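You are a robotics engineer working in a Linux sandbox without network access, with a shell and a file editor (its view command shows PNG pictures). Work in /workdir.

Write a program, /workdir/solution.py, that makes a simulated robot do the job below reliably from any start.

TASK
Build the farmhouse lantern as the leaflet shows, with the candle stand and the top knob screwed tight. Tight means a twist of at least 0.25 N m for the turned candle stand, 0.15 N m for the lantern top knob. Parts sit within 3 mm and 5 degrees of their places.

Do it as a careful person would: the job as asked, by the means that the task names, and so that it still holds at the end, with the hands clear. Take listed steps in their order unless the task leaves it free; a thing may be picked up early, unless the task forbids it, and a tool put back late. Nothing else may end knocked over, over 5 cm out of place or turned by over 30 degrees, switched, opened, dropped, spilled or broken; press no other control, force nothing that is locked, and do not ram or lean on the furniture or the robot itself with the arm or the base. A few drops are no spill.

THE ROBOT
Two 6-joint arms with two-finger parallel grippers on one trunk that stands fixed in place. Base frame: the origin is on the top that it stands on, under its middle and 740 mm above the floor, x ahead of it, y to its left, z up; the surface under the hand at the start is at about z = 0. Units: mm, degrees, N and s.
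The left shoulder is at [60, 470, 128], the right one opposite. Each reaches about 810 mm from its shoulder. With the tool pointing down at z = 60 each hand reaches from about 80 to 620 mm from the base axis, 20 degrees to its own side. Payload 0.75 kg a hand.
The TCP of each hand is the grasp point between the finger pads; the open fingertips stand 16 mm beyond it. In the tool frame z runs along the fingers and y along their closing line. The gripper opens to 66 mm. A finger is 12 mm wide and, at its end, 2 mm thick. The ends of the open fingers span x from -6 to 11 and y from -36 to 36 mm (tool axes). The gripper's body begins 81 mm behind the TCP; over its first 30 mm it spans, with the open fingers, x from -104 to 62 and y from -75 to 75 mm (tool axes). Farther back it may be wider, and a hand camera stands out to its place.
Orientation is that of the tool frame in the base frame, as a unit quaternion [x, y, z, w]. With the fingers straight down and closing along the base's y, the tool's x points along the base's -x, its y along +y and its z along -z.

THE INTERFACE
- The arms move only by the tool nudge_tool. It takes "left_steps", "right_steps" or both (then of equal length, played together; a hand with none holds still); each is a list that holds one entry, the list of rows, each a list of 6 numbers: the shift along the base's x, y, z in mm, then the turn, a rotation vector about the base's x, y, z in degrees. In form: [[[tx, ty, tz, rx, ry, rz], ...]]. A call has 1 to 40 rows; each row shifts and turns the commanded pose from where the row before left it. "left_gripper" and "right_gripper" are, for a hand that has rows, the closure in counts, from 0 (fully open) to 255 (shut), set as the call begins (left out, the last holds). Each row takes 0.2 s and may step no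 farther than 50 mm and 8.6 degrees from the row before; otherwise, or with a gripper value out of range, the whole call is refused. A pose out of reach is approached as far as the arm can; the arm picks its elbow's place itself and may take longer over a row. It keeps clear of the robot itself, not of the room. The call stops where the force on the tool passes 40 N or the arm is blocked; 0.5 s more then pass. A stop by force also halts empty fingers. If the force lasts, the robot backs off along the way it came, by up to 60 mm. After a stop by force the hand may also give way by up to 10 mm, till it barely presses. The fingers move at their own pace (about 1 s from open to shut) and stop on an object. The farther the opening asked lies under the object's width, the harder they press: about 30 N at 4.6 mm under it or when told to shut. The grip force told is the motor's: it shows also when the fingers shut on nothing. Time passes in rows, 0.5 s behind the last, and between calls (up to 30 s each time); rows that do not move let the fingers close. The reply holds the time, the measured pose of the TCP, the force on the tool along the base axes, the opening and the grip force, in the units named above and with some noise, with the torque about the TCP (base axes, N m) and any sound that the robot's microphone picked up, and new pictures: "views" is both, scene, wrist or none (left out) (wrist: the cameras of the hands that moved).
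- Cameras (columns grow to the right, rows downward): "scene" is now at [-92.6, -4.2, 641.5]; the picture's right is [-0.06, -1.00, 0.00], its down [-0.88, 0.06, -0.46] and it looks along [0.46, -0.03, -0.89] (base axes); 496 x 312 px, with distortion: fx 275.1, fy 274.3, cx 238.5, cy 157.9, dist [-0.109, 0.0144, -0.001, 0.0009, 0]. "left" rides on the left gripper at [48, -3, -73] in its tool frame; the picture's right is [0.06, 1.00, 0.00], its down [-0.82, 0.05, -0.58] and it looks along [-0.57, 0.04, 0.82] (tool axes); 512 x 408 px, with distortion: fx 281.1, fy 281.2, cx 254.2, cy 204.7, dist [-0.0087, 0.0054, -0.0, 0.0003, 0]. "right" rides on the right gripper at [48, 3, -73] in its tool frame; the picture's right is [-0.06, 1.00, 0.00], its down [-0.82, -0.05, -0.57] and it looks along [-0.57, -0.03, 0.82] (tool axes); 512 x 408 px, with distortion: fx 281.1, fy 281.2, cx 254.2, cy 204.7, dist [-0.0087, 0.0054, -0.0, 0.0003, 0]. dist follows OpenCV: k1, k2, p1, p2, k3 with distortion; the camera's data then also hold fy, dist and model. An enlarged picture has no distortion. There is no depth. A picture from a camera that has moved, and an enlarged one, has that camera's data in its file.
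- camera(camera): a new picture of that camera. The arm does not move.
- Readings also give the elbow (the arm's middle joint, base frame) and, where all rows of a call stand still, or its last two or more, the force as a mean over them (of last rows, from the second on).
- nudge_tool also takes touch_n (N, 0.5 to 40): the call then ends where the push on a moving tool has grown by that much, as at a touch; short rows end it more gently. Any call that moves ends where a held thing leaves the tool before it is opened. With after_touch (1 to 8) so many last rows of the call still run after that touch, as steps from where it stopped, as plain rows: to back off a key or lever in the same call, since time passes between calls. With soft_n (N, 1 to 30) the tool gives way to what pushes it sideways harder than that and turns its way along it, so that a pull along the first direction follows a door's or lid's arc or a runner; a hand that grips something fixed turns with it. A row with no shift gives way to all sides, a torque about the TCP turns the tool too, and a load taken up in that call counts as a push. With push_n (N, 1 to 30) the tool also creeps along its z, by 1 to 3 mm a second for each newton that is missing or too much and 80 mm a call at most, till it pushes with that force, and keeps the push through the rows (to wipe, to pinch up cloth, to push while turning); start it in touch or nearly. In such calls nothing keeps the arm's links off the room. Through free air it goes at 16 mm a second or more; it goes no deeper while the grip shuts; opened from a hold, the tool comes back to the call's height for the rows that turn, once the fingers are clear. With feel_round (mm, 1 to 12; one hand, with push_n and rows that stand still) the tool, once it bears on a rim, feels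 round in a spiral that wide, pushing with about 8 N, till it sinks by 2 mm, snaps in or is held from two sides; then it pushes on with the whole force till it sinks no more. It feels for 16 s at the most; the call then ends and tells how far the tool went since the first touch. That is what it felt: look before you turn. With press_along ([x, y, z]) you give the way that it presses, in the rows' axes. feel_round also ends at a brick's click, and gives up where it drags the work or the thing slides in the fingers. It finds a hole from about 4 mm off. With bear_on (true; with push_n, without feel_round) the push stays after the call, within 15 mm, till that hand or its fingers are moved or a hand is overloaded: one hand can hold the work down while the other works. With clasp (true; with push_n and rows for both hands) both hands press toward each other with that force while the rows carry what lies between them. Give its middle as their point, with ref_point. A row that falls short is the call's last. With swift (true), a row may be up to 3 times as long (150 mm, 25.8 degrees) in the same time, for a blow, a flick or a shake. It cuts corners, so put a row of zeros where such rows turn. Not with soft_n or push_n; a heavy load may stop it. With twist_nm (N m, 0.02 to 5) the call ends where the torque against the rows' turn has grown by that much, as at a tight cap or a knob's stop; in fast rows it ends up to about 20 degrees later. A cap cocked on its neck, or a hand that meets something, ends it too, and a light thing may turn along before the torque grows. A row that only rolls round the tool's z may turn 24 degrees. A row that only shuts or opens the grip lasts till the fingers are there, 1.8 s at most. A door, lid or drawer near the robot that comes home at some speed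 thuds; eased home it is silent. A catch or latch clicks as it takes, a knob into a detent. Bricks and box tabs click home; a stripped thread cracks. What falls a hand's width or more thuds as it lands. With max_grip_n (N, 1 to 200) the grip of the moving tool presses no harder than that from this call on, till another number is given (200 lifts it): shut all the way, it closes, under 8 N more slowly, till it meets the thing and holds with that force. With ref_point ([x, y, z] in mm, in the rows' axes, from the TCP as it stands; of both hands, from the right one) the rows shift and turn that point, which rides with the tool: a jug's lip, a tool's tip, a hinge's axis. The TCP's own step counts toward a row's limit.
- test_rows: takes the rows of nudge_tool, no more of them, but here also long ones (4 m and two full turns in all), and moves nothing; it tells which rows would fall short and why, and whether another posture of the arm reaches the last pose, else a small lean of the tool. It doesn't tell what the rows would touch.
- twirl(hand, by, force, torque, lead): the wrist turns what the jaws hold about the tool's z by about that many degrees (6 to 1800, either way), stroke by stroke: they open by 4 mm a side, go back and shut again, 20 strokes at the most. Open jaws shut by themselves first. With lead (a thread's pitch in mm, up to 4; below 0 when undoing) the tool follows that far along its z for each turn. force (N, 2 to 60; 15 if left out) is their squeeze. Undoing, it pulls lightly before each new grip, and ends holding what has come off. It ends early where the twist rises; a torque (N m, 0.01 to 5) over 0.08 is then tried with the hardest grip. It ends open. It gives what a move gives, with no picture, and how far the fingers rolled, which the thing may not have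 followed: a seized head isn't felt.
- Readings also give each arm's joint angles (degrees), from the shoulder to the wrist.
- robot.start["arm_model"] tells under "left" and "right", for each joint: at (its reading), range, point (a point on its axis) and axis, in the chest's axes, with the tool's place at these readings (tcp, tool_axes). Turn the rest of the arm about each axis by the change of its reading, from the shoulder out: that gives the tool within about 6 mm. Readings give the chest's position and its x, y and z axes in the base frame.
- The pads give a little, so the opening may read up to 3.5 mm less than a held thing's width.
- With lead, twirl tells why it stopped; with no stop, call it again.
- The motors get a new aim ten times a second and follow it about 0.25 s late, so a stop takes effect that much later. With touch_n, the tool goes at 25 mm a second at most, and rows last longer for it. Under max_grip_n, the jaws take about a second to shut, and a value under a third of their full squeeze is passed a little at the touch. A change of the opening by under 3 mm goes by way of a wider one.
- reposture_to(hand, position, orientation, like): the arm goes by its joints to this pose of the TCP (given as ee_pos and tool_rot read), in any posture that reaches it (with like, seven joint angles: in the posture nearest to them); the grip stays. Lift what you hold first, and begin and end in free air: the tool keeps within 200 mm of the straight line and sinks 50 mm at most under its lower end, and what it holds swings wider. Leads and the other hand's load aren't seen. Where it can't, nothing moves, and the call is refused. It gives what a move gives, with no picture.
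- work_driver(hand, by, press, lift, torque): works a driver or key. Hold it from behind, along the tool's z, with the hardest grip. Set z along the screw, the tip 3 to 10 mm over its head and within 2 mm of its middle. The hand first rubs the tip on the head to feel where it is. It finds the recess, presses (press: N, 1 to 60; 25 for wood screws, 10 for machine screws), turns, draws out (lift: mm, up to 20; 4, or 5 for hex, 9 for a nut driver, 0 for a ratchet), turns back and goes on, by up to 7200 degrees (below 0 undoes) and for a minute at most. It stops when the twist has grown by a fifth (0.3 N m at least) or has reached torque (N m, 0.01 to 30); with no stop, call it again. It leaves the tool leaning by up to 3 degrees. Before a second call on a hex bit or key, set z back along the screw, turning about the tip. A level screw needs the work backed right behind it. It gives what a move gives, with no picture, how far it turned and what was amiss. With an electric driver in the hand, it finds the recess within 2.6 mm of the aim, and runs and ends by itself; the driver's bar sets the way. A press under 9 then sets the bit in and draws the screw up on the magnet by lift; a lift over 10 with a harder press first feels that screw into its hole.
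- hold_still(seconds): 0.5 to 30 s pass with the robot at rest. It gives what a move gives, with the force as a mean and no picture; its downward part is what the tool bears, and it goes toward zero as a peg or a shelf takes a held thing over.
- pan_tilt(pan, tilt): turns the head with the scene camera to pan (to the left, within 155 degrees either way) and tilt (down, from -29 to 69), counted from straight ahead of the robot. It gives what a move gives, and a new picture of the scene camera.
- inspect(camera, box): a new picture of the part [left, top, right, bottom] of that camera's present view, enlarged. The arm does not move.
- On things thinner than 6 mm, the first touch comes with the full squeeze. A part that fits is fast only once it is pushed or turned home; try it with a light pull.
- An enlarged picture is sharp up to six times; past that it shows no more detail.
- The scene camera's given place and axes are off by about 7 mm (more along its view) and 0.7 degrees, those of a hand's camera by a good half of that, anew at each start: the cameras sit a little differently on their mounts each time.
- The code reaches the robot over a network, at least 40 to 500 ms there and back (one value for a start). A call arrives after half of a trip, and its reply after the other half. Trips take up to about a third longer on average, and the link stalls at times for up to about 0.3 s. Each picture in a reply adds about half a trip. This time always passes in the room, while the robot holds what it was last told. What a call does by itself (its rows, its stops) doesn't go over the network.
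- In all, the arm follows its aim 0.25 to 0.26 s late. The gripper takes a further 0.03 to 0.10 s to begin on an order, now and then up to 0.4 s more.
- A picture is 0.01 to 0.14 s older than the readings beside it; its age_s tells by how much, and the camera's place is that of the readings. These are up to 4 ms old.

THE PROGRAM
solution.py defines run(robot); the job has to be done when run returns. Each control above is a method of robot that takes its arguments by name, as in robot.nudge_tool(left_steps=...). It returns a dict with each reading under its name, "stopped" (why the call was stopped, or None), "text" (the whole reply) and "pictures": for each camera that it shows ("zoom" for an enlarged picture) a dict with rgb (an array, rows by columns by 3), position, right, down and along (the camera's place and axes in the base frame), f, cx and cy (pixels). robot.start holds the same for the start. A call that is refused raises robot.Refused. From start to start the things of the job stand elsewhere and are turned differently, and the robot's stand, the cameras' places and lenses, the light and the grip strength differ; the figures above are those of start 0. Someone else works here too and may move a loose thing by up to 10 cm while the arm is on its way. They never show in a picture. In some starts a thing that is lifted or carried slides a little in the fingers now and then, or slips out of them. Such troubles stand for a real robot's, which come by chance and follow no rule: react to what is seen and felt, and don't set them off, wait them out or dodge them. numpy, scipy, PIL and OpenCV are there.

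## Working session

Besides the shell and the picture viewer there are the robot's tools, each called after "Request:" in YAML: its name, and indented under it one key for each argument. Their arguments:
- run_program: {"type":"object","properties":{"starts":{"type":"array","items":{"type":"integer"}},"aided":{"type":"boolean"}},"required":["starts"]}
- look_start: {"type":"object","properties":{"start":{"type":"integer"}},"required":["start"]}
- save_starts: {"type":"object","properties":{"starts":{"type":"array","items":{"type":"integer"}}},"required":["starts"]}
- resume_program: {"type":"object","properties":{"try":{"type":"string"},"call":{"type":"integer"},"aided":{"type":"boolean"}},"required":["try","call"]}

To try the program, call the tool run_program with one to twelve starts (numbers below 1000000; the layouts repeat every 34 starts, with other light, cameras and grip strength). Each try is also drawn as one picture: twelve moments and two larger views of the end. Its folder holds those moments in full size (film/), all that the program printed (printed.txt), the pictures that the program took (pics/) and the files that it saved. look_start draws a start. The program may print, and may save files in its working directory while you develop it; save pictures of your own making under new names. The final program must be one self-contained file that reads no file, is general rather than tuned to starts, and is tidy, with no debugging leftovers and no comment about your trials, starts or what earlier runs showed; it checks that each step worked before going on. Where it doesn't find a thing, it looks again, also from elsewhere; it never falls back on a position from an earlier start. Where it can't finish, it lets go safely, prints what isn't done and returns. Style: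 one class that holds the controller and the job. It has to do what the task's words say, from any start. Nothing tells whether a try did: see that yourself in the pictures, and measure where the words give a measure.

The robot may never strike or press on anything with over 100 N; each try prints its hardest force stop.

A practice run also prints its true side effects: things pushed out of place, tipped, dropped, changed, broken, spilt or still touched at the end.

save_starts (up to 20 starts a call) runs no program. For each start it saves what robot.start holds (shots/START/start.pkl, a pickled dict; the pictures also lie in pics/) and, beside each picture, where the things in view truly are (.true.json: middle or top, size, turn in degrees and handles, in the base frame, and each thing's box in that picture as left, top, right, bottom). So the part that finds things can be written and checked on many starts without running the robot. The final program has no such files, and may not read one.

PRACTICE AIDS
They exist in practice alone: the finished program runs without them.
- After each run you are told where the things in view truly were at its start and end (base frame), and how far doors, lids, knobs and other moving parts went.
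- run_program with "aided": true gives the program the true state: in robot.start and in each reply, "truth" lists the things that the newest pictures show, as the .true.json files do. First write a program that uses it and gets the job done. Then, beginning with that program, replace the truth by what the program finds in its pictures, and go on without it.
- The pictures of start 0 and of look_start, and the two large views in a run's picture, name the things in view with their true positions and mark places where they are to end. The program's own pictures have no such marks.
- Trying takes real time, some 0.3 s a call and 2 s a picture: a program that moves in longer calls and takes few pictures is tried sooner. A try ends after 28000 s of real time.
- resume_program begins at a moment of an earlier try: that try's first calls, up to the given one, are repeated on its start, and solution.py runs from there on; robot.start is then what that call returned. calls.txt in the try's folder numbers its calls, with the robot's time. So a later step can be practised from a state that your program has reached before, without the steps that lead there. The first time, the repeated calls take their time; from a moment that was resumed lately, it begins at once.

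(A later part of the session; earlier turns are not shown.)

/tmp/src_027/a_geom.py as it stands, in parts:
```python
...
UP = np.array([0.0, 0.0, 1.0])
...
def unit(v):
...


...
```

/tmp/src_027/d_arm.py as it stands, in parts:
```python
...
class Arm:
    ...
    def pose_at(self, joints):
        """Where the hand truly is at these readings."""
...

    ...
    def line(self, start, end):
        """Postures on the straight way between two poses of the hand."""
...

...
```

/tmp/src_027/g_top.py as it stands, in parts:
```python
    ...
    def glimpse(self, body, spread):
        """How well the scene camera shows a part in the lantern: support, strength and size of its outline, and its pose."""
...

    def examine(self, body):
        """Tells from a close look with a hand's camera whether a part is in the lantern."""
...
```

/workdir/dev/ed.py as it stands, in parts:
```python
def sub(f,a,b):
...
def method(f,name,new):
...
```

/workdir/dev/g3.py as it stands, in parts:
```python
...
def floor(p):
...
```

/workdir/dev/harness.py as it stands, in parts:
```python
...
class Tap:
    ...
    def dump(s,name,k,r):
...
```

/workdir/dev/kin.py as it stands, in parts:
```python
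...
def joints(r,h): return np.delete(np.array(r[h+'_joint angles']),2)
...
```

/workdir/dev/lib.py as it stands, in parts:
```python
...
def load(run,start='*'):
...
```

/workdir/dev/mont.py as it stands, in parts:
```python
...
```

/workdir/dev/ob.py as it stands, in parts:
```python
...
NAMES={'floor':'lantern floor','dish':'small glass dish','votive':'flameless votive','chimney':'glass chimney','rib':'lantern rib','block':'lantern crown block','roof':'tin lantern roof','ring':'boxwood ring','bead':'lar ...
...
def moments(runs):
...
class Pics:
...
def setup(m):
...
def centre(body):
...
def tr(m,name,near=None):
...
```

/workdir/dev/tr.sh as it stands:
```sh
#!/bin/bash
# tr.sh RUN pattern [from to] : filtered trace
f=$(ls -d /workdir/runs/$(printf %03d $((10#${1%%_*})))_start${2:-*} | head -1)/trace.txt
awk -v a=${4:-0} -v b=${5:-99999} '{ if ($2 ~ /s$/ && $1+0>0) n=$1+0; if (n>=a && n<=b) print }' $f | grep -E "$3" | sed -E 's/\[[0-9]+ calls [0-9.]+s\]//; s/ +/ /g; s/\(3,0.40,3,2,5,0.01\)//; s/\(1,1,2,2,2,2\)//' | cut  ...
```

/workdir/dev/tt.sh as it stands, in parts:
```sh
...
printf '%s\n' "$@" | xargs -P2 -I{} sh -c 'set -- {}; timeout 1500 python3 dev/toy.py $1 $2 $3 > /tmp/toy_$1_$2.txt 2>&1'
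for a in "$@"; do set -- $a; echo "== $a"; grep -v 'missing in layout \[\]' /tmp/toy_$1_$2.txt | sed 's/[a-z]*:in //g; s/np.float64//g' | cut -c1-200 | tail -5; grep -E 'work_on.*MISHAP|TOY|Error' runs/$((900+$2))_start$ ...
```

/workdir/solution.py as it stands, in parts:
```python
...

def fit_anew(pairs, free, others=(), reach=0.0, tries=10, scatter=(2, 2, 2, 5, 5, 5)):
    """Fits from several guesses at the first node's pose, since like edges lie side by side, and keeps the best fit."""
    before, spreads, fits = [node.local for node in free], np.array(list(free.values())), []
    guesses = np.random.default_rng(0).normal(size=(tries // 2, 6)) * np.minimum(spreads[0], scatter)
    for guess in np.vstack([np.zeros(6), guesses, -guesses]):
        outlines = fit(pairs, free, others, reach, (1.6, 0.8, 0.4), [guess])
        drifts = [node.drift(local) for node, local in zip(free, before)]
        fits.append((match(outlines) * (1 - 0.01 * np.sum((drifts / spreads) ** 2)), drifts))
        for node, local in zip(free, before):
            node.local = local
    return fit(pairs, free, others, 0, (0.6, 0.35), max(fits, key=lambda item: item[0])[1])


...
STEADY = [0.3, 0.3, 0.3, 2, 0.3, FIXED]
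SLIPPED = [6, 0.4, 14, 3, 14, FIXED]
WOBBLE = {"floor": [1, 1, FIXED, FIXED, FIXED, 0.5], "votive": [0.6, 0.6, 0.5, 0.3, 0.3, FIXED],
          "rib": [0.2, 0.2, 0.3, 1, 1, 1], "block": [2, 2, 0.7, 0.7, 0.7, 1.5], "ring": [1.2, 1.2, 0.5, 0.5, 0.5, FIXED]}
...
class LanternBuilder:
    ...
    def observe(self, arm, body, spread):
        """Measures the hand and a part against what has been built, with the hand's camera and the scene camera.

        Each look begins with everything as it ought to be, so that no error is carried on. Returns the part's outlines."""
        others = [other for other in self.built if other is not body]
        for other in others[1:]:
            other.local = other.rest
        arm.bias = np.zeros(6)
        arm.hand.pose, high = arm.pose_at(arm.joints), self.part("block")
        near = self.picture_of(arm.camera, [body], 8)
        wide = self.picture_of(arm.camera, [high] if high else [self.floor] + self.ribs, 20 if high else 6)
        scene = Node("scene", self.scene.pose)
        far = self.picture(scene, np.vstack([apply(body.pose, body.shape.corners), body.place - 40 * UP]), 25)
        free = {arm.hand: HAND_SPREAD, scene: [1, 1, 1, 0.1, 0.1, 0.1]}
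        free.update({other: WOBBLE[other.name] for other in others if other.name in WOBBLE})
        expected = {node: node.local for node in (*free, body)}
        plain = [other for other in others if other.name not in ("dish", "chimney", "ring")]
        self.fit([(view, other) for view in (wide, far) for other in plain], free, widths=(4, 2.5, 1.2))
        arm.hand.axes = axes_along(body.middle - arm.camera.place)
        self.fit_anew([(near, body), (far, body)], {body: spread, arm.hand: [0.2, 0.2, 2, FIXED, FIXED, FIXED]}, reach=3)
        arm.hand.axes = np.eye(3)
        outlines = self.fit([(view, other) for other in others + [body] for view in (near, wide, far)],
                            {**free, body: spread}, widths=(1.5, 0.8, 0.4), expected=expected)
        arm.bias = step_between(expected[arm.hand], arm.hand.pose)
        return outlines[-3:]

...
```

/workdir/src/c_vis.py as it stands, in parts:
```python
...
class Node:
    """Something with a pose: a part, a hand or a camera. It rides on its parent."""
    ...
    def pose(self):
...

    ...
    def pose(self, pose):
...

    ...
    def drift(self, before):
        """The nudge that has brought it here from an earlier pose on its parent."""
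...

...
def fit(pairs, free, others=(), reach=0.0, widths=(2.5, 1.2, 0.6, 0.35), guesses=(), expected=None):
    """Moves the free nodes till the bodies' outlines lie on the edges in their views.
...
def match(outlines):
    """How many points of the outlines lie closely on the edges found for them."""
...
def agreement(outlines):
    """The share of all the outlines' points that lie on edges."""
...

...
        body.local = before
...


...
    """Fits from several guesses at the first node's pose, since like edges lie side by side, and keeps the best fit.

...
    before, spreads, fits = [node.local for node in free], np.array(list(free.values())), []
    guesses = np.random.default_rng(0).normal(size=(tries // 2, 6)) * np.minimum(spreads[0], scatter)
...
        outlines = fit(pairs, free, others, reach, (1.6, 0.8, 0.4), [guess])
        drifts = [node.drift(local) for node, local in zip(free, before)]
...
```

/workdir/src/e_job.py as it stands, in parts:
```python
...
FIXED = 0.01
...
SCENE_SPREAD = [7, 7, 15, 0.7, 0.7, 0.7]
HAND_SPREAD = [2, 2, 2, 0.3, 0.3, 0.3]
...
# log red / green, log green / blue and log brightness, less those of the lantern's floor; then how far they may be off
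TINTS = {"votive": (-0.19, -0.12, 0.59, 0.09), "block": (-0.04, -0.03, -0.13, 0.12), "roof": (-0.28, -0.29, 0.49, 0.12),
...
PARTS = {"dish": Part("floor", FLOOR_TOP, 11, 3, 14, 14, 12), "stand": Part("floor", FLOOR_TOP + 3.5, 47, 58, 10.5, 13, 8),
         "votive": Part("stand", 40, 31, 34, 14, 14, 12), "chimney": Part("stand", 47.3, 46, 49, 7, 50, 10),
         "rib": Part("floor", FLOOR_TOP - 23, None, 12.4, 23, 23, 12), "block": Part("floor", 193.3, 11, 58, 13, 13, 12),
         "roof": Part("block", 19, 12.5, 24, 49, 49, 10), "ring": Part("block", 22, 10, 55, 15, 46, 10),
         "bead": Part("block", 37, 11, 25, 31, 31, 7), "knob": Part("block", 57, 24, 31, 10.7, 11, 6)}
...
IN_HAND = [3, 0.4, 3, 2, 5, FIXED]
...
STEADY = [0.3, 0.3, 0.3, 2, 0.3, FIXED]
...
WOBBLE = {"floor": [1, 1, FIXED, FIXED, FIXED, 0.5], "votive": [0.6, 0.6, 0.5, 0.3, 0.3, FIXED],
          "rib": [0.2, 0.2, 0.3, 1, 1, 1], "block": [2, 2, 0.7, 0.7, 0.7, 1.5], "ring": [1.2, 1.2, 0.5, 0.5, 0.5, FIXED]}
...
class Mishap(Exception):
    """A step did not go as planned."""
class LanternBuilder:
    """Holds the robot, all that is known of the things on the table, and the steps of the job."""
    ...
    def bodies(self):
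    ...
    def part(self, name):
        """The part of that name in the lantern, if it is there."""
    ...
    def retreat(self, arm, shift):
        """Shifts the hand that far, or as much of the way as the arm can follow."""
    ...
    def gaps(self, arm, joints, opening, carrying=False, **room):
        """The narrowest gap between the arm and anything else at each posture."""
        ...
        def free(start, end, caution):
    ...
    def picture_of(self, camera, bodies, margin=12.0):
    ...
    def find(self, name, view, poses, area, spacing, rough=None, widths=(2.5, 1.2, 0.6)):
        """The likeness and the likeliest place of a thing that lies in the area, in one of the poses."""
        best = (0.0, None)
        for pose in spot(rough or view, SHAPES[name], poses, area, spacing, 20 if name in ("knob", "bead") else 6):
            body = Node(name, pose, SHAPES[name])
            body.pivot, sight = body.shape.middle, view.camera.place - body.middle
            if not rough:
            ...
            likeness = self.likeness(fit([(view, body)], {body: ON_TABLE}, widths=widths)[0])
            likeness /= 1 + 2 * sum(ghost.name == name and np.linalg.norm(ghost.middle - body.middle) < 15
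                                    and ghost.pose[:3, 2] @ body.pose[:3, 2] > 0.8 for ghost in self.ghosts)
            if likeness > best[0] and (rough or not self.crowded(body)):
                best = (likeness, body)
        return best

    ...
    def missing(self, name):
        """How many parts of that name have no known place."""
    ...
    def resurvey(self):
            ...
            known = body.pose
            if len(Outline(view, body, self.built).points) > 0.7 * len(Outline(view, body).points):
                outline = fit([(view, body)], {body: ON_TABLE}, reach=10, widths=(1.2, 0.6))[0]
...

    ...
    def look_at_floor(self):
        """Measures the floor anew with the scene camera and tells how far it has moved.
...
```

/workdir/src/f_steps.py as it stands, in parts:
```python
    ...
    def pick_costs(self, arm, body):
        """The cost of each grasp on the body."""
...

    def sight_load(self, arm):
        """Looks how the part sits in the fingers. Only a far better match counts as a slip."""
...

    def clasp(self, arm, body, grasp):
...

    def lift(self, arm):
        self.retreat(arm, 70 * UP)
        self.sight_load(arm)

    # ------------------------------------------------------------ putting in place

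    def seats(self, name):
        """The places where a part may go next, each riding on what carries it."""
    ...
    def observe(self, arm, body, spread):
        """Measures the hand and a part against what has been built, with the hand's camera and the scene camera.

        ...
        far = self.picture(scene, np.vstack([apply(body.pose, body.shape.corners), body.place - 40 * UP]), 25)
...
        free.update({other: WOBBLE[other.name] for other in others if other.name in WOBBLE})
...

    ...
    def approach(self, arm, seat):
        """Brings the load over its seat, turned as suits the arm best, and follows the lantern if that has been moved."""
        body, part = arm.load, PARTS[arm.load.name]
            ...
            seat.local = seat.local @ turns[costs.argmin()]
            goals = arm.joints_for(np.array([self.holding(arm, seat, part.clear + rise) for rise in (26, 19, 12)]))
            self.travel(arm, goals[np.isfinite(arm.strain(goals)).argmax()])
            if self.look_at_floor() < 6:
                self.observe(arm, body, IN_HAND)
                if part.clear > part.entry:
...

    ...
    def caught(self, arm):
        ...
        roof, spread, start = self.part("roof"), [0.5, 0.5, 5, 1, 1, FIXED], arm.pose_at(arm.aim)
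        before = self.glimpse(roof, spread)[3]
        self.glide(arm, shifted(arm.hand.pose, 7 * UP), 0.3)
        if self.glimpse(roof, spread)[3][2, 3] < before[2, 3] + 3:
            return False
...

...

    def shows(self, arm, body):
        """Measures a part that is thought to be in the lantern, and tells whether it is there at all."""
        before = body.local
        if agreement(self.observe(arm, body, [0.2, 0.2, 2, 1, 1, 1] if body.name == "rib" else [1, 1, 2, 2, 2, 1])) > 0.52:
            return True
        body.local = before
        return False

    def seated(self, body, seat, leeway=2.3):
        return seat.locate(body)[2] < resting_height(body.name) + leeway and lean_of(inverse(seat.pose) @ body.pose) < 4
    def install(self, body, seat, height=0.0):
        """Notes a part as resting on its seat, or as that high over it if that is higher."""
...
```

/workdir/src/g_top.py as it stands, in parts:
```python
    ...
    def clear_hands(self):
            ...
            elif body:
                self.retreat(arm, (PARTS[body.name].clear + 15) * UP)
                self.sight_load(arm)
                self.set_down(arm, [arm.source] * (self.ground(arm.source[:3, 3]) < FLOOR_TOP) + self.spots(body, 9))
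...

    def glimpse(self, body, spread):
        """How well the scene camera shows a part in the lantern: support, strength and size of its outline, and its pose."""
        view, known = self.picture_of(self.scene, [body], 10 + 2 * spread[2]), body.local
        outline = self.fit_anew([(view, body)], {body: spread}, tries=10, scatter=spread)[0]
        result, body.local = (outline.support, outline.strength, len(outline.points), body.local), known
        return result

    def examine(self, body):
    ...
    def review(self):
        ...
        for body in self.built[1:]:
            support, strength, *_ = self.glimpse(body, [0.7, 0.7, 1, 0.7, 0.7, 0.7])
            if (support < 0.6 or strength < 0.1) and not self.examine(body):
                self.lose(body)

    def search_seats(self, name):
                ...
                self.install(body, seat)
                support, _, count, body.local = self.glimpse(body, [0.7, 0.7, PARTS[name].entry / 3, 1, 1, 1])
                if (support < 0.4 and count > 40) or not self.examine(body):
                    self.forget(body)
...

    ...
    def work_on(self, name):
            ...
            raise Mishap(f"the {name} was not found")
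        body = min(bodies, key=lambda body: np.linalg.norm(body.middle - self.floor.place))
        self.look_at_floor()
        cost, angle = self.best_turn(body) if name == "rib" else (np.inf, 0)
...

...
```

```bash
cd /workdir
python3 - <<'EOF'
import sys; sys.path.insert(0,'dev')
from ed import *
sub('c','''def fit_anew(pairs, free, others=(), reach=0.0, tries=10, scatter=(2, 2, 2, 5, 5, 5)):
    """Fits from several guesses at the first node's pose, since like edges lie side by side, and keeps the best fit."""
    before, spreads, fits = [node.local for node in free], np.array(list(free.values())), []
    guesses = np.random.default_rng(0).normal(size=(tries // 2, 6)) * np.minimum(spreads[0], scatter)
    for guess in np.vstack([np.zeros(6), guesses, -guesses]):
''','''def promising(views, body, nudges, others, count):
    """Those of the nudges after which the body's outline lies best on the edges in the views, give or take 2 mm."""
    before, scores = body.local, np.zeros(len(nudges))
    for index, nudge in enumerate(nudges):
        body.nudge(nudge)
        for outline in (Outline(view, body, others) for view in views):
            if len(outline.points) > 15:
                span = int(np.clip(2 * np.median(outline.scale), 2, 20))
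                scores[index] += outline.scores((-span, -span), (span, span)).max() * np.sqrt(len(outline.points))
        body.local = before
    return nudges[np.argsort(-scores)[:count]]


def fit_anew(pairs, free, others=(), reach=0.0, tries=10, scatter=(2, 2, 2, 5, 5, 5), hints=()):
    """Fits from several guesses at the first node's pose, since like edges lie side by side, and keeps the best fit.

    The guesses are nudges: some scattered at random, and any hints."""
    before, spreads, fits = [node.local for node in free], np.array(list(free.values())), []
    guesses = np.random.default_rng(0).normal(size=(tries // 2, 6)) * np.minimum(spreads[0], scatter)
    for guess in np.vstack([np.zeros(6), guesses, -guesses, *hints]):
''')
sub('e','''SLIPPED = [6, 0.4, 14, 3, 14, FIXED]
''','''SLIPPED = [6, 0.4, 14, 3, 16, FIXED]
SLIPS = np.array([[0, 0, slide, 0, pivot, 0.0] for slide in range(-25, 26, 5) for pivot in range(-40, 41, 8)])
''')
sub('e','''HAND_SPREAD = [2, 2, 2, 0.3, 0.3, 0.3]
''','''HAND_SPREAD = [2, 2, 2, 0.3, 0.3, 0.3]
LOCAL_SPREAD = [1, 1, 1, 0.1, 0.1, 0.1]  # of the scene camera, once it is measured, for a small part of its view
''')
sub('f','''free = {arm.hand: HAND_SPREAD, scene: [1, 1, 1, 0.1, 0.1, 0.1]}''','''free = {arm.hand: HAND_SPREAD, scene: LOCAL_SPREAD}''')
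method('f','sight_load','''    def sight_load(self, arm):
        """Looks how the part sits in the fingers. Only a far better match counts as a slip."""
        body, scene = arm.load, Node("scene", self.scene.pose)
        views = [self.picture_of(arm.camera, [body], 10), self.picture_of(scene, [body], 25)]
        pairs = [(view, body) for view in views]
        steady = match(self.fit_anew(pairs, {body: STEADY, scene: HAND_SPREAD}, reach=2, tries=4)), body.local
        hints = promising(views, body, SLIPS, self.screens, 6)
        if match(self.fit_anew(pairs, {body: SLIPPED, scene: LOCAL_SPREAD}, reach=3, tries=6, hints=hints)) < 1.3 * steady[0]:
            body.local = steady[1]
''')
EOF
cd dev && cat > sl4.py <<'EOF'
"sight_load on observe moments, with made-up slips"
from s2 import *
R27=['027_%d'%k for k in (0,3,5,6,9,12)]
def two(a):
    m,k=a
    b,arm,body=setup(m)
    if NAMES[body.name] not in m['fresh']: return
    b.robot=Pics(m); b.observe(arm,body,IN_HAND); arm.bias=np.zeros(6); arm.hand.pose=arm.pose_at(arm.joints); good=body.local; out=[]; t=time.process_time()
    for z,p in [(0,0)]+[[(5,0),(12,0),(20,0),(0,15),(8,-25),(-6,8),(0,-12),(6,30)][(k+j*3)%8] for j in range(2)]:
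        body.local=good; body.nudge(np.array([0,0,z,0,p,0.])); b.robot=Pics(m); del b.robot.p[1]; ms=[]
        def g(*a,**k): o=LanternBuilder.fit_anew(b,*a,**k); ms.append((match(o),sum(x.strength*len(x.points) for x in o),body.drift(good))); return o
        b.fit_anew=g; b.sight_load(arm); out.append(((z,p),ms))
    return dict(run=m['run'],n=m['n'],name=body.name,out=out,t=(time.process_time()-t)/3)
if __name__=='__main__':
    M=[m for m in moments(R27) if m['held']]; print(len(M)); M=M[::2]
    with mp.Pool(2) as p: R=[r for r in p.map(two,[(m,k) for k,m in enumerate(M)],2) if r]
    pickle.dump(R,open('/tmp/sl4.pkl','wb'))
EOF
cat > sl5.py <<'EOF'
from lib import *
R=pickle.load(open('/tmp/sl4.pkl','rb')); print('t',np.mean([r['t'] for r in R]))
bad=lambda d: np.hypot(d[0],d[2])>3.5 or abs(d[4])>6
for name in PARTS:
    r=[x for x in R if x['name']==name]
    z=[x['out'][0][1] for x in r]
    print(name,len(r),'no slip, wrong jumps:',[(round(b[0]/a[0],2),round(b[1]/a[1],2),b[2][[0,2,4]].round().tolist()) for a,b in z if bad(b[2])],'right max %.2f'%max([b[0]/a[0] for a,b in z if not bad(b[2])]))
    s=[(k,ms) for x in r for k,ms in x['out'][1:]]
    print('     slips: found ratios',sorted((round(b[0]/a[0],1),round(b[1]/a[1],1),k) for k,(a,b) in s if not bad(b[2]))[:5],'not found',[(k,round(b[0]/a[0],1),b[2][[0,2,4]].round().tolist()) for k,(a,b) in s if bad(b[2])])
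EOF
time python3 sl4.py; python3 sl5.py | sed 's/np.float64//g'
```

```text
198
t 2.1493511060841746
dish 6 no slip, wrong jumps: [] right max 1.12
     slips: found ratios [((1.4), 1.8, (5, 0)), ((1.5), 1.8, (0, -12)), ((1.7), 1.7, (0, 15)), ((1.7), 2.4, (0, 15)), ((1.9), 2.4, (8, -25))] not found []
stand 14 no slip, wrong jumps: [] right max 1.01
     slips: found ratios [((1.6), 2.1, (5, 0)), ((1.7), 1.9, (-6, 8)), ((1.7), 2.2, (-6, 8)), ((1.8), 1.8, (5, 0)), ((1.8), 2.1, (5, 0))] not found []
votive 6 no slip, wrong jumps: [] right max 1.03
     slips: found ratios [((1.6), 2.2, (0, -12)), ((1.6), 2.8, (0, -12)), ((1.6), 6.6, (12, 0)), ((1.7), 4.2, (12, 0)), ((1.8), 2.8, (0, -12))] not found []
chimney 9 no slip, wrong jumps: [] right max 1.04
     slips: found ratios [((1.3), 1.5, (5, 0)), ((1.4), 1.7, (5, 0)), ((1.6), 2.1, (5, 0)), ((1.7), 5.7, (6, 30)), ((2.1), 2.6, (5, 0))] not found []
rib 24 no slip, wrong jumps: [] right max 1.24
     slips: found ratios [((1.0), 1.1, (5, 0)), ((1.1), 1.1, (-6, 8)), ((1.2), 1.2, (12, 0)), ((1.3), 1.2, (12, 0)), ((1.5), 1.9, (0, 15))] not found [((5, 0), (1.0), [-1.0, 4.0, -0.0]), ((12, 0), (1.5), [-1.0, 3.0, 1.0]), ((8, -25), (2.2), [3.0, 9.0, 0.0]), ((20, 0), (1.3), [0.0, 9.0, -1.0]), ((0, -12), (1.6), [2.0, -2.0, 11.0]), ((12, 0), (1.1), [-1.0, 6.0, -0.0]), ((20, 0), (1.0), [2.0, 16.0, -1.0]), ((8, -25), (2.2), [0.0, 7.0, -0.0]), ((12, 0), (1.2), [2.0, 8.0, -2.0]), ((8, -25), (1.8), [2.0, 8.0, -2.0]), ((20, 0), (1.3), [-0.0, 10.0, -1.0]), ((12, 0), (1.2), [1.0, 4.0, 0.0]), ((20, 0), (1.2), [-0.0, 11.0, 1.0]), ((-6, 8), (1.6), [9.0, 5.0, -3.0]), ((0, -12), (1.8), [3.0, 11.0, -1.0]), ((20, 0), (1.5), [1.0, 11.0, -0.0]), ((6, 30), (1.8), [3.0, 4.0, -1.0]), ((20, 0), (1.1), [2.0, 16.0, -0.0]), ((6, 30), (1.7), [-2.0, 6.0, -2.0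])]
block 6 no slip, wrong jumps: [] right max 1.01
     slips: found ratios [((1.2), 1.5, (5, 0)), ((1.2), 1.7, (5, 0)), ((1.2), 1.7, (5, 0)), ((1.4), 1.7, (5, 0)), ((1.9), 2.4, (-6, 8))] not found []
roof 7 no slip, wrong jumps: [] right max 1.01
     slips: found ratios [((1.5), 2.3, (5, 0)), ((1.6), 2.1, (5, 0)), ((2.1), 2.5, (-6, 8)), ((2.1), 3.1, (-6, 8)), ((2.1), 7.2, (12, 0))] not found []
ring 9 no slip, wrong jumps: [((1.1), 1.13, [0.0, -1.0, 7.0])] right max 1.09
     slips: found ratios [((0.9), 1.7, (5, 0)), ((1.3), 2.3, (6, 30)), ((1.3), 2.6, (6, 30)), ((1.3), 3.3, (6, 30)), ((1.4), 2.7, (0, 15))] not found [((6, 30), (1.2), [2.0, 6.0, 26.0]), ((20, 0), (2.0), [-1.0, 3.0, -8.0]), ((0, -12), (1.2), [2.0, 1.0, 7.0]), ((20, 0), (1.8), [-2.0, 2.0, 12.0]), ((20, 0), (1.8), [-3.0, -1.0, -8.0])]
bead 6 no slip, wrong jumps: [] right max 1.30
     slips: found ratios [((1.3), 2.1, (5, 0)), ((1.4), 1.7, (0, 15)), ((1.9), 1.9, (0, 15)), ((2.0), 2.6, (0, 15)), ((2.0), 11.4, (8, -25))] not found [((5, 0), (1.8), [-0.0, -0.0, -12.0])]
knob 12 no slip, wrong jumps: [] right max 1.26
     slips: found ratios [((1.6), 1.9, (0, -12)), ((1.8), 2.8, (0, -12)), ((1.8), 5.6, (8, -25)), ((1.8), 8.5, (-6, 8)), ((1.8), 18.5, (-6, 8))] not found []
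real	6m40.903s
user	12m38.824s
sys	0m2.120s
```

```bash
cd /workdir/dev && cat > sl6.py <<'EOF'
from sl4 import *
np.set_printoptions(precision=1,linewidth=200)
def three(m):
    b,arm,body=setup(m)
    o=b.observe(arm,body,IN_HAND); good=body.local; views=[o[0].view,o[2].view]; S=[]
    for z in range(-20,21,4):
        body.local=good; body.nudge(np.array([0,0,z,0,0,0.])); row=[]
        for v in views:
            o=Outline(v,body,b.screens); span=int(np.clip(2*np.median(o.scale),2,20)) if len(o.points) else 2
            allv=o.scores((-span,-span),(span,span)); L=body.shape.lines[body.shape.line[o.index]]; t=unit(L[:,1]-L[:,0]); end=np.abs(t[:,2])<.6
            n=len(o.points); o.pixels,o.normals=o.pixels[end],o.normals[end]; e=o.scores((-span,-span),(span,span)); k=np.unravel_index((allv*n**.5+e*end.sum()**.5).argmax(),e.shape)
            row+=[allv.max()*n**.5,e[k]*end.sum()**.5,end.sum(),n]
        S.append(row)
    S=np.array(S); return '%s %d n %s\n   near all %s end %s\n   far  all %s end %s'%(m['run'],m['n'],S[5,[2,3,6,7]],S[:,0],S[:,1],S[:,4],S[:,5])
M=[m for m in moments(R27) if m['held'] and m['name']=='rib'][::5]
with mp.Pool(2) as p: print('\n'.join(p.map(three,M)))
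EOF
python3 sl6.py
```

```text
027_0 360 n [  0.  98.  49. 251.]
   near all [1.6 2.4 3.1 3.2 3.8 4.  3.4 2.5 2.3 2.2 1.7] end [ 0.   0.   0.   0.   0.   0.   0.  -0.2 -0.1  0.2  0.2]
   far  all [3.3 3.4 3.5 3.6 4.3 4.8 4.9 3.8 3.4 2.9 2.8] end [ 0.9  1.1  0.2  0.2  1.1  1.6  1.8  0.5  0.1 -0.3 -0.3]
027_0 456 n [  0.  99.  47. 248.]
   near all [1.1 2.4 2.9 3.3 3.5 4.2 3.9 3.  2.6 2.3 1.4] end [ 0.   0.   0.   0.   0.   0.   0.  -0.1 -0.1  0.1 -0. ]
   far  all [2.4 3.2 3.6 4.  4.8 5.4 5.1 3.9 3.2 3.  2.5] end [ 0.   0.2  0.4  0.5  1.4  2.1  1.8  0.5 -0.2 -0.2 -0.3]
027_3 349 n [  4. 105.  39. 236.]
   near all [1.3 2.2 2.8 3.3 3.5 4.1 3.9 2.8 2.7 2.6 2.1] end [ 0.   0.   0.   0.   0.   0.3  0.4 -0.3 -0.1 -0.1 -0.2]
   far  all [3.2 3.3 3.5 4.  5.4 5.6 5.2 4.6 3.6 3.3 2.9] end [ 0.4  0.2  0.2  0.1  1.7  1.8  1.3  0.9 -0.1  0.1 -0.1]
027_3 491 n [  0.  99.  45. 237.]
   near all [1.3 2.1 2.7 3.1 3.3 4.  3.8 3.  2.8 2.9 2.4] end [0.  0.  0.  0.  0.  0.  0.  0.  0.1 0.3 0.1]
   far  all [2.7 2.9 3.3 3.7 4.7 5.2 4.9 4.2 3.4 3.1 2.7] end [0.3 0.1 0.  0.3 1.7 2.3 1.6 1.3 0.4 0.4 0.1]
027_5 403 n [ 18. 136.  47. 246.]
   near all [0.9 2.1 2.7 3.1 4.2 4.8 4.4 3.  2.9 2.5 1.6] end [ 0.   0.   0.  -0.1  0.8  1.2  0.3 -0.3 -0.3 -0.3  0. ]
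   far  all [2.3 3.  3.2 3.9 4.7 5.4 5.1 4.2 3.3 3.  2.3] end [ 0.   0.6  0.5  0.1  1.3  2.   1.7  0.6 -0.   0.  -0.1]
027_6 289 n [  0. 102.  47. 243.]
   near all [1.7 2.5 2.9 3.3 3.9 4.2 3.6 2.9 2.5 2.1 2. ] end [0.  0.  0.  0.  0.  0.  0.  0.  0.1 0.  0.2]
   far  all [2.8 3.  3.3 3.6 4.8 5.4 4.9 4.2 3.2 2.9 2.6] end [ 0.4  0.4  0.4  0.5  1.7  2.3  1.4  0.8 -0.1 -0.  -0.1]
027_6 440 n [  0. 102.  36. 120.]
   near all [0.9 1.9 2.2 2.8 3.5 3.9 3.6 2.8 2.6 2.5 1.9] end [ 0.   0.   0.   0.   0.   0.   0.2  0.2 -0.1  0.3  0.1]
   far  all [0.7 0.5 1.7 1.9 2.9 4.  3.6 2.5 2.1 1.3 0.2] end [ 0.1 -0.  -0.1 -0.   1.2  2.2  1.5  0.6  0.   0.   0.3]
027_9 346 n [  0.  93.  32. 109.]
   near all [1.5 2.1 2.4 2.5 3.  3.6 3.6 2.7 2.5 2.5 1.6] end [0.  0.  0.  0.  0.  0.  0.  0.2 0.4 0.3 0.1]
   far  all [0.9 1.  1.5 2.2 2.7 3.5 3.1 2.3 1.8 0.7 0.5] end [0.6 0.8 0.8 0.4 1.2 1.8 1.5 0.7 0.2 0.4 0.3]
027_12 321 n [  4. 110.  53. 254.]
   near all [1.1 2.1 2.6 3.  3.5 4.1 3.5 2.7 2.5 1.8 0.9] end [ 0.   0.   0.   0.   0.   0.4  0.5  0.   0.  -0.2 -0.2]
   far  all [3.4 3.5 3.5 3.8 4.5 4.9 4.5 4.  3.5 3.1 2.9] end [ 1.3  1.3  0.4  0.2  1.2  1.8  1.6  0.8 -0.1 -0.2  0.1]
027_12 406 n [  8. 114.  36. 108.]
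   near all [1.1 2.  2.5 2.7 3.4 4.2 3.7 2.9 2.7 2.2 1.2] end [ 0.   0.   0.   0.   0.   1.   0.2  0.2 -0.2  0.2 -0.1]
   far  all [0.6 0.5 0.8 1.2 2.  2.9 3.  1.7 1.5 0.5 0.2] end [ 0.1 -0.2 -0.1  0.   1.   1.7  1.7  1.2  0.3 -0.1  0.5]
```

```bash
cd /workdir && python3 - <<'EOF'
import sys; sys.path.insert(0,'dev')
from ed import *
sub('c',''', scatter=(2, 2, 2, 5, 5, 5), hints=()):
    """Fits from several guesses at the first node's pose, since like edges lie side by side, and keeps the best fit.

    The guesses are nudges: some scattered at random, and any hints."""
''',''', scatter=(2, 2, 2, 5, 5, 5)):
    """Fits from several guesses at the first node's pose, since like edges lie side by side, and keeps the best fit."""
''')
sub('c','''-guesses, *hints])''','''-guesses])''')
sub('e','''SLIPPED = [6, 0.4, 14, 3, 16, FIXED]
''','')
method('f','sight_load','''    def sight_load(self, arm):
        """Looks how the part sits in the fingers. Only a far better match counts as a slip."""
        body, held, scene, fits = arm.load, arm.load.local, Node("scene", self.scene.pose), []
        views = [self.picture_of(arm.camera, [body], 10), self.picture_of(scene, [body], 25)]
        slips = [np.zeros(6), *promising(views, body, SLIPS, self.screens, 4)]
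        for slip, spread, favour in [(slips[0], STEADY, 1.25)] + [(slip, IN_HAND, 1) for slip in slips]:
            body.local, scene.local = held, self.scene.pose
            body.nudge(slip)
            outlines = self.fit_anew([(view, body) for view in views], {body: spread, scene: LOCAL_SPREAD}, reach=3, tries=2)
            fits.append((favour * match(outlines), body.local))
        body.local = max(fits, key=lambda item: item[0])[1]
''')
EOF
cd dev && sed -i 's/b.fit_anew=g; b.sight_load(arm); out.append(((z,p),ms))/b.fit_anew=g; b.sight_load(arm); out.append(((z,p),[ms[0],max(ms[1:],key=lambda x:x[0])]))/; s/M=M\[::2\]/M=[m for m in M[1::2] if m["name"] in sys.argv[1:]]/' sl4.py && sed -i 's/^    z=\[x/    if not r: continue\n    z=[x/' sl5.py && time python3 sl4.py rib ring bead chimney block; python3 sl5.py | sed 's/np.float64//g'
```

```text
198
t 2.9240951753148146
chimney 9 no slip, wrong jumps: [] right max 1.03
     slips: found ratios [((1.7), 1.9, (5, 0)), ((1.7), 2.1, (5, 0)), ((1.7), 2.4, (5, 0)), ((2.0), 1.8, (-6, 8)), ((2.1), 3.6, (12, 0))] not found []
rib 24 no slip, wrong jumps: [] right max 1.23
     slips: found ratios [((1.1), 1.0, (5, 0)), ((1.1), 1.0, (5, 0)), ((1.2), 1.1, (5, 0)), ((1.2), 1.1, (5, 0)), ((1.2), 1.1, (12, 0))] not found [((6, 30), (1.5), [2.0, 9.0, -0.0]), ((20, 0), (1.3), [2.0, 17.0, 0.0])]
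block 6 no slip, wrong jumps: [] right max 1.00
     slips: found ratios [((1.1), 1.5, (5, 0)), ((1.2), 1.5, (5, 0)), ((1.7), 3.2, (12, 0)), ((1.9), 3.8, (20, 0)), ((2.0), 2.6, (-6, 8))] not found []
ring 9 no slip, wrong jumps: [((1.18), 0.94, [2.0, -0.0, 6.0]), ((0.94), 0.62, [-0.0, 2.0, -6.0])] right max 1.13
     slips: found ratios [((1.1), 1.9, (0, -12)), ((1.2), 2.4, (5, 0)), ((1.3), 2.5, (0, 15)), ((1.3), 2.5, (6, 30)), ((1.4), 4.6, (0, -12))] not found [((6, 30), (1.3), [-0.0, 3.0, -9.0]), ((20, 0), (1.8), [2.0, -0.0, 6.0]), ((12, 0), (1.5), [-1.0, 3.0, -10.0]), ((8, -25), (1.5), [-1.0, 3.0, -8.0])]
bead 6 no slip, wrong jumps: [] right max 1.21
     slips: found ratios [((1.3), 1.5, (0, -12)), ((1.6), 1.9, (0, 15)), ((1.7), 2.1, (6, 30)), ((1.8), 3.1, (5, 0)), ((1.8), 3.5, (5, 0))] not found []
real	5m1.039s
user	9m20.398s
sys	0m0.613s
```

```bash
cd /workdir && python3 - <<'EOF'
import sys; sys.path.insert(0,'dev')
from ed import *
method('f','sight_load','''    def sight_load(self, arm, slips=SLIPS):
        """Looks how the part sits in the fingers, and tells whether it has slipped. Only a clearly better match counts."""
        body, held, scene, fits = arm.load, arm.load.local, Node("scene", self.scene.pose), []
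        views = [self.picture_of(arm.camera, [body], 10), self.picture_of(scene, [body], 25)]
        slips = [np.zeros(6), *promising(views, body, slips, self.screens, 4)]
        for slip, spread, favour in [(slips[0], STEADY, 1.2)] + [(slip, IN_HAND, 1) for slip in slips]:
            body.local, scene.local = held, self.scene.pose
            body.nudge(slip)
            outlines = self.fit_anew([(view, body) for view in views], {body: spread, scene: LOCAL_SPREAD}, reach=3, tries=2)
            fits.append((favour * match(outlines), body.local))
        body.local = max(fits, key=lambda item: item[0])[1]
        return np.linalg.norm(body.drift(held) / [9, 9, 9, 15, 15, 15]) > 1
''')
method('f','lift','''    def lift(self, arm):
        self.retreat(arm, 70 * UP)
        if self.sight_load(arm):
            raise Mishap(f"the {arm.load.name} has slid in the fingers")
''')
sub('f','''        self.sight_load(arm)
        arm.load.local = before @''','''        self.sight_load(arm, np.outer([-6, 6], np.eye(6)[2]))
        arm.load.local = before @''')
sub('f','''for rise in (26, 19, 12)]))''','''for rise in (30, 21, 12)]))''')
sub('f','''            if self.look_at_floor() < 6:
''','''            if not self.sight_load(arm) and self.look_at_floor() < 6:
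''')
sub('f','''        """Brings the load over its seat, turned as suits the arm best, and follows the lantern if that has been moved."""''',
'''        """Brings the load over its seat, turned as suits the arm best; anew if it has slipped or the lantern has moved."""''')
sub('g','''                self.retreat(arm, (PARTS[body.name].clear + 15) * UP)
''','''                if self.gaps(arm, arm.joints[None], arm.opening, True)[0] < 15:
                    self.retreat(arm, (PARTS[body.name].clear + 15) * UP)
''')
sub('e','''len(Outline(view, body, self.built).points)''','''len(Outline(view, body, self.screens).points)''')
sub('e','''np.linalg.norm(ghost.middle - body.middle) < 15
''','''np.linalg.norm(ghost.middle - body.middle) < 0.6 * body.size
''')
EOF
cd dev && cat > sh1.py <<'EOF'
"presence test: positives and negatives"
from s2 import *
R27=['027_%d'%k for k in (0,3,4,5,6,9,11,12)]
NEXT={'dish':'stand','stand':'votive','votive':'chimney','chimney':'rib','block':'roof','roof':'ring','ring':'bead','bead':'knob'}
def stats(b,arm,body):
    o=b.observe(arm,body,[0.2, 0.2, 2, 1, 1, 1] if body.name == "rib" else [1, 1, 2, 2, 2, 1]); n=np.array([len(x.points) for x in o]); s=np.array([x.strength for x in o])
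    return agreement(o),(n@s)/max(n.sum(),10),n.sum(),s[0],s[2]
def one(m):
    b,arm,body=setup(m); out=[]
    there=np.linalg.norm(np.array(tr(m,body.name,centre(body))['centre'])-centre(body))<25
    out.append((body.name,there,m['run'],m['n'],stats(b,arm,body)))
    if there and body.name in NEXT and b.missing(NEXT[body.name])==0 and not b.part(NEXT[body.name]):
        b,arm,body=setup(m); name=NEXT[body.name]; x=[x for x in b.loose if x.name==name][0]; seat=min(b.seats(name),key=lambda s:np.linalg.norm(s.place-arm.camera.place)); b.install(x,seat)
        out.append((name,False,m['run'],m['n'],stats(b,arm,x)))
    return out
if __name__=='__main__':
    M=[m for m in moments(R27) if not m['held']]
    with mp.Pool(2) as p: R=sum(p.map(one,M,1),[])
    for name in PARTS:
        for there in (True,False):
            r=sorted((x for x in R if x[0]==name and x[1]==there),key=lambda x:x[4][1]*(1 if there else -1))
            print('%-7s %d n%2d'%(name,there,len(r)),' | '.join('ag %.2f st %.2f n%d (%.2f %.2f)'%x[4] for x in r[:4]))
EOF
time python3 sh1.py
```

```text
dish    1 n 8 ag 0.86 st 0.28 n461 (0.29 0.39) | ag 0.80 st 0.29 n634 (0.28 0.32) | ag 0.82 st 0.29 n509 (0.29 0.35) | ag 0.85 st 0.30 n600 (0.30 0.32)
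dish    0 n 0 
stand   1 n16 ag 0.82 st 0.33 n963 (0.33 0.33) | ag 0.83 st 0.34 n942 (0.34 0.35) | ag 0.82 st 0.35 n933 (0.36 0.31) | ag 0.85 st 0.35 n922 (0.35 0.34)
stand   0 n 8 ag 0.27 st -0.01 n409 (-0.01 0.02) | ag 0.31 st -0.02 n300 (-0.01 -0.02) | ag 0.31 st -0.02 n377 (-0.02 -0.04) | ag 0.25 st -0.03 n342 (-0.03 0.00)
votive  1 n 8 ag 0.90 st 0.29 n389 (0.33 0.18) | ag 0.93 st 0.31 n439 (0.34 0.32) | ag 0.92 st 0.32 n423 (0.35 0.26) | ag 0.92 st 0.33 n326 (0.35 0.00)
votive  0 n18 ag 0.62 st 0.07 n449 (0.09 0.02) | ag 0.68 st 0.06 n352 (0.04 0.29) | ag 0.53 st 0.05 n348 (0.06 -0.01) | ag 0.46 st 0.04 n270 (0.02 0.07)
chimney 1 n14 ag 0.77 st 0.20 n729 (0.24 0.21) | ag 0.78 st 0.20 n733 (0.24 0.21) | ag 0.77 st 0.20 n731 (0.24 0.22) | ag 0.77 st 0.20 n727 (0.24 0.22)
chimney 0 n 8 ag 0.61 st 0.11 n426 (0.10 0.00) | ag 0.53 st 0.10 n559 (0.08 0.10) | ag 0.56 st 0.10 n380 (0.09 0.00) | ag 0.56 st 0.09 n564 (0.10 0.16)
rib     1 n30 ag 0.73 st 0.34 n585 (0.32 0.37) | ag 0.76 st 0.35 n503 (0.34 0.37) | ag 0.82 st 0.35 n541 (0.36 0.31) | ag 0.79 st 0.35 n561 (0.35 0.34)
rib     0 n 9 ag 0.42 st 0.08 n291 (0.15 0.02) | ag 0.57 st 0.03 n328 (0.05 0.01) | ag 0.46 st 0.02 n290 (0.04 0.01) | ag 0.48 st 0.01 n286 (0.02 0.04)
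block   1 n 8 ag 0.94 st 0.36 n495 (0.36 0.32) | ag 0.94 st 0.37 n495 (0.37 0.17) | ag 0.96 st 0.37 n792 (0.39 0.35) | ag 0.94 st 0.38 n765 (0.38 0.38)
block   0 n 0 
roof    1 n 7 ag 0.98 st 0.38 n523 (0.41 0.35) | ag 0.95 st 0.38 n519 (0.40 0.35) | ag 0.98 st 0.39 n529 (0.40 0.37) | ag 0.99 st 0.39 n510 (0.41 0.37)
roof    0 n 8 ag 0.54 st 0.07 n269 (0.08 -0.00) | ag 0.56 st 0.04 n336 (0.05 0.00) | ag 0.44 st 0.02 n482 (0.04 -0.00) | ag 0.43 st -0.00 n507 (0.01 -0.02)
ring    1 n10 ag 0.75 st 0.13 n321 (0.10 0.19) | ag 0.68 st 0.14 n308 (0.11 0.19) | ag 0.72 st 0.14 n319 (0.14 0.15) | ag 0.70 st 0.15 n286 (0.13 0.17)
ring    0 n 7 ag 0.55 st 0.09 n276 (0.08 0.08) | ag 0.43 st 0.06 n290 (0.05 0.09) | ag 0.46 st 0.05 n317 (0.04 0.06) | ag 0.46 st 0.05 n293 (0.02 0.10)
bead    1 n 8 ag 0.78 st 0.21 n236 (0.24 0.21) | ag 0.87 st 0.23 n270 (0.29 0.19) | ag 0.84 st 0.24 n223 (0.27 0.20) | ag 0.79 st 0.24 n278 (0.25 0.24)
bead    0 n 7 ag 0.63 st 0.08 n182 (0.06 0.00) | ag 0.63 st 0.06 n226 (0.09 -0.00) | ag 0.69 st 0.05 n224 (0.00 0.11) | ag 0.63 st 0.03 n179 (-0.00 0.08)
knob    1 n14 ag 0.96 st 0.28 n407 (0.29 0.27) | ag 0.93 st 0.28 n405 (0.30 0.24) | ag 0.94 st 0.28 n479 (0.28 0.26) | ag 0.92 st 0.28 n423 (0.28 0.26)
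knob    0 n 8 ag 0.61 st 0.03 n307 (0.07 0.02) | ag 0.46 st 0.02 n291 (0.04 0.01) | ag 0.48 st 0.01 n261 (0.04 -0.02) | ag 0.40 st 0.00 n299 (0.01 0.01)
real	2m48.232s
user	5m16.221s
sys	0m0.944s
```

```bash
cd /workdir && python3 - <<'EOF'
import sys; sys.path.insert(0,'dev')
from ed import *
sub('c','''def promising(''','''def clarity(outlines):
    """How clearly the outlines show: about 0.3 for plain edges, and hardly above 0 where there is no such thing."""
    return agreement(outlines) * sum(o.strength * len(o.points) for o in outlines) / max(sum(len(o.points) for o in outlines), 60)


def promising(''')
method('f','shows','''    def shows(self, arm, body):
        """Measures a part that is thought to be in the lantern, and tells whether it is there at all."""
        before = body.local
        outlines = self.observe(arm, body, [0.2, 0.2, 2, 1, 1, 1] if body.name == "rib" else [1, 1, 2, 2, 2, 1])
        if clarity(outlines) > (0.07 if body.shape.rough else 0.1):
            return True
        body.local = before
        return False
''')
method('g','glimpse','''    def glimpse(self, body, spread):
        """How clearly the scene camera shows a part in the lantern, how many points of its outline, and its pose."""
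        view, known = self.picture_of(self.scene, [body], 10 + 2 * spread[2]), body.local
        outlines = self.fit_anew([(view, body)], {body: spread}, tries=10, scatter=spread)
        result, body.local = (clarity(outlines), len(outlines[0].points), body.local), known
        return result
''')
sub('g','''            support, strength, *_ = self.glimpse(body, [0.7, 0.7, 1, 0.7, 0.7, 0.7])
            if (support < 0.6 or strength < 0.1) and not self.examine(body):''','''            if self.glimpse(body, [0.7, 0.7, 1, 0.7, 0.7, 0.7])[0] < 0.11 and not self.examine(body):''')
sub('g','''                support, _, count, body.local = self.glimpse(body, [0.7, 0.7, PARTS[name].entry / 3, 1, 1, 1])
                if (support < 0.4 and count > 40) or not self.examine(body):''','''                clear, count, body.local = self.glimpse(body, [0.7, 0.7, PARTS[name].entry / 3, 1, 1, 1])
                if (clear < 0.02 and count > 100) or not self.examine(body):''')
sub('f','''self.glimpse(roof, spread)[3]
''','''self.glimpse(roof, spread)[2]
''')
sub('f','''self.glimpse(roof, spread)[3][2, 3]''','''self.glimpse(roof, spread)[2][2, 3]''')
sub('g','''        body = min(bodies, key=lambda body: np.linalg.norm(body.middle - self.floor.place))
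''','''        bodies.sort(key=lambda body: np.linalg.norm(body.middle - self.floor.place))
        costs = np.array([min(self.pick_costs(arm, body).min() for arm in self.arms) for body in bodies])
        body = bodies[np.argmax(costs <= costs.min() + 2)]
''')
EOF
for s in 0 3 5 6 9 12; do grep -h 'glimpse' runs/027_start$s/trace.txt | tail -13 | sed -E 's/.*glimpse (\w+) .*-> \(([0-9.]+),(-?[0-9.]+),([0-9]+).*/\1:\2,\3,\4/' | tr '\n' ' '; echo; done
W=200 dev/tr.sh 27 3 '.' 436 446 | grep -v '^ [lrs]:\|^ rel'; echo; W=200 dev/tr.sh 27 12 '.' 146 158 | grep -v '^ [lrs]:\|^ rel'
```

```text
dish:0.73,0.34,166 stand:0.84,0.27,233 votive:0.85,0.17,113 chimney:0.85,0.24,227 rib:0.81,0.37,32 rib:0.64,0.47,181 rib:0.92,0.44,146 rib:0.95,0.45,149 block:1.00,0.50,53 roof:0.96,0.34,140 ring:0.62,0.15,97 bead:0.91,0.29,33 knob:0.89,0.30,159 
dish:0.96,0.37,68 stand:0.95,0.35,161 votive:0.79,0.27,94 chimney:0.83,0.27,70 rib:0.95,0.39,169 rib:0.94,0.28,71 rib:0.91,0.18,57 rib:0.96,0.37,169 block:0.91,0.27,23 roof:0.96,0.36,139 ring:0.69,0.19,95 bead:0.97,0.35,32 knob:0.95,0.34,141 
dish:0.79,0.34,164 stand:0.84,0.27,225 votive:0.68,0.18,99 chimney:0.74,0.20,211 rib:0.67,0.20,33 rib:0.64,0.42,174 rib:0.94,0.40,162 rib:0.82,0.39,141 block:0.91,0.36,58 roof:0.93,0.35,138 ring:0.53,0.14,94 bead:0.86,0.26,36 knob:0.86,0.27,160 
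dish:0.71,0.35,163 stand:0.85,0.25,232 votive:0.81,0.13,112 chimney:0.79,0.22,216 rib:0.82,0.18,22 rib:0.58,0.46,181 rib:0.96,0.42,141 rib:0.96,0.45,146 block:1.00,0.49,56 roof:0.97,0.38,143 ring:0.56,0.18,94 bead:0.85,0.31,34 knob:0.96,0.28,161 
dish:0.75,0.33,163 stand:0.89,0.29,214 votive:0.74,0.18,92 chimney:0.80,0.20,207 rib:0.75,0.20,28 rib:0.79,0.39,173 rib:0.96,0.42,155 rib:0.83,0.39,140 block:0.93,0.37,57 roof:0.96,0.38,139 ring:0.69,0.15,95 bead:0.91,0.26,32 knob:0.96,0.30,160 
dish:0.77,0.33,166 stand:0.86,0.26,238 votive:0.91,0.17,110 chimney:0.82,0.22,234 rib:0.89,0.23,9 rib:0.89,0.42,148 rib:0.71,0.44,203 rib:0.90,0.46,148 block:0.98,0.48,52 roof:0.95,0.39,138 ring:0.62,0.20,97 bead:0.91,0.27,33 knob:0.89,0.28,160 
 437 992s look_at_floor -> 1.18 [209.4 -58.6] 94.7 s:flo 0.48/103
 437 992s best_turn rib -> (8.23,345) 
 437 992s best_stroke stand 345 -> (right,[ 0. -8.7 52. ],90) 
 439 1021s travel right [ 51.7 49.9 55.2 41.5 117.2 -124.4] 66 -> [ 49.2 50.5 52.6 40.5 119.4 -121.4]
 440 1021s sight_part right stand 5 -> . moved [ 0.1 -0.7 1.2 0.1 -0.3 0. ] r:sta 0.97/130 like 0.15
 444 1029s settle right [218.7 -57.8 85.6] 1.50 -> [-2.9 1.2 0.1 0.1 0.3 0.3]
 445 1032s grip right 0 -> (0.0, 17.1)
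 445 1032s turn_floor 345 MISHAP the fingers did not get hold of the stand 
 445 1032s work_on rib MISHAP the fingers did not get hold of the stand 
 446 1033s grip right 12.00 -> (11.5, 0.2)

 149 339s settle right [401.9 -33.3 93.8] 1.50 -> [ 1. 1.1 4.8 0.3 -0.3 -0.1]
 150 342s grip right 0 -> (57.0, 27.0)
 151 350s swing right [-1.6 0. 61.7] 258 11.00 -> (None,258.00) [ 51.6 46.2 43.4 3.5 92.2 121.7] [401.4 -31.4 95.1] F [5.8 7.1 8.4] T [4. 1. 8.]
 152 352s grip right 66 -> (66.1, 0.1)
 154 354s look_at_floor -> 0.36 [401.9 -34. ] 79.4 s:flo 0.90/347 s:sta 0.79/250
 154 354s stroke stand 372 -> (257.91,False) wound 399 [395.0, -34.0, 63.0] y-41.0 t0 floor [395.0, -34.0, 22.0] y-100.0 t0
 154 354s best_stroke stand 372 -> (right,[ 0. -0. 57.],290) 
 156 360s travel right [ 52. 42.6 44.7 1.6 91.9 -145.3] 66 -> [ 50.5 59.8 11.8 6.4 114.7 35.7]
 157 360s sight_part right stand 5 -> . moved [ 2.3 -0.5 1.2 0.5 0. -0.1] r:sta 0.91/329 like 0.33
 157 360s settle right [403.1 -31.9 93.8] 1.50 MISHAP the right hand cannot go straight there 
 157 360s stroke stand 372 MISHAP the right hand cannot go straight there 
 157 360s screw stand MISHAP the right hand cannot go straight there 
 157 360s work_on stand MISHAP the right hand cannot go straight there 
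 158 366s travel right [-20.3 -36.4 102.5 3.6 104.5 -19.1] -> [-22.5 -35.8 98.2 5.8 107.4 -21. ]
 158 366s clear_hands -> 
```

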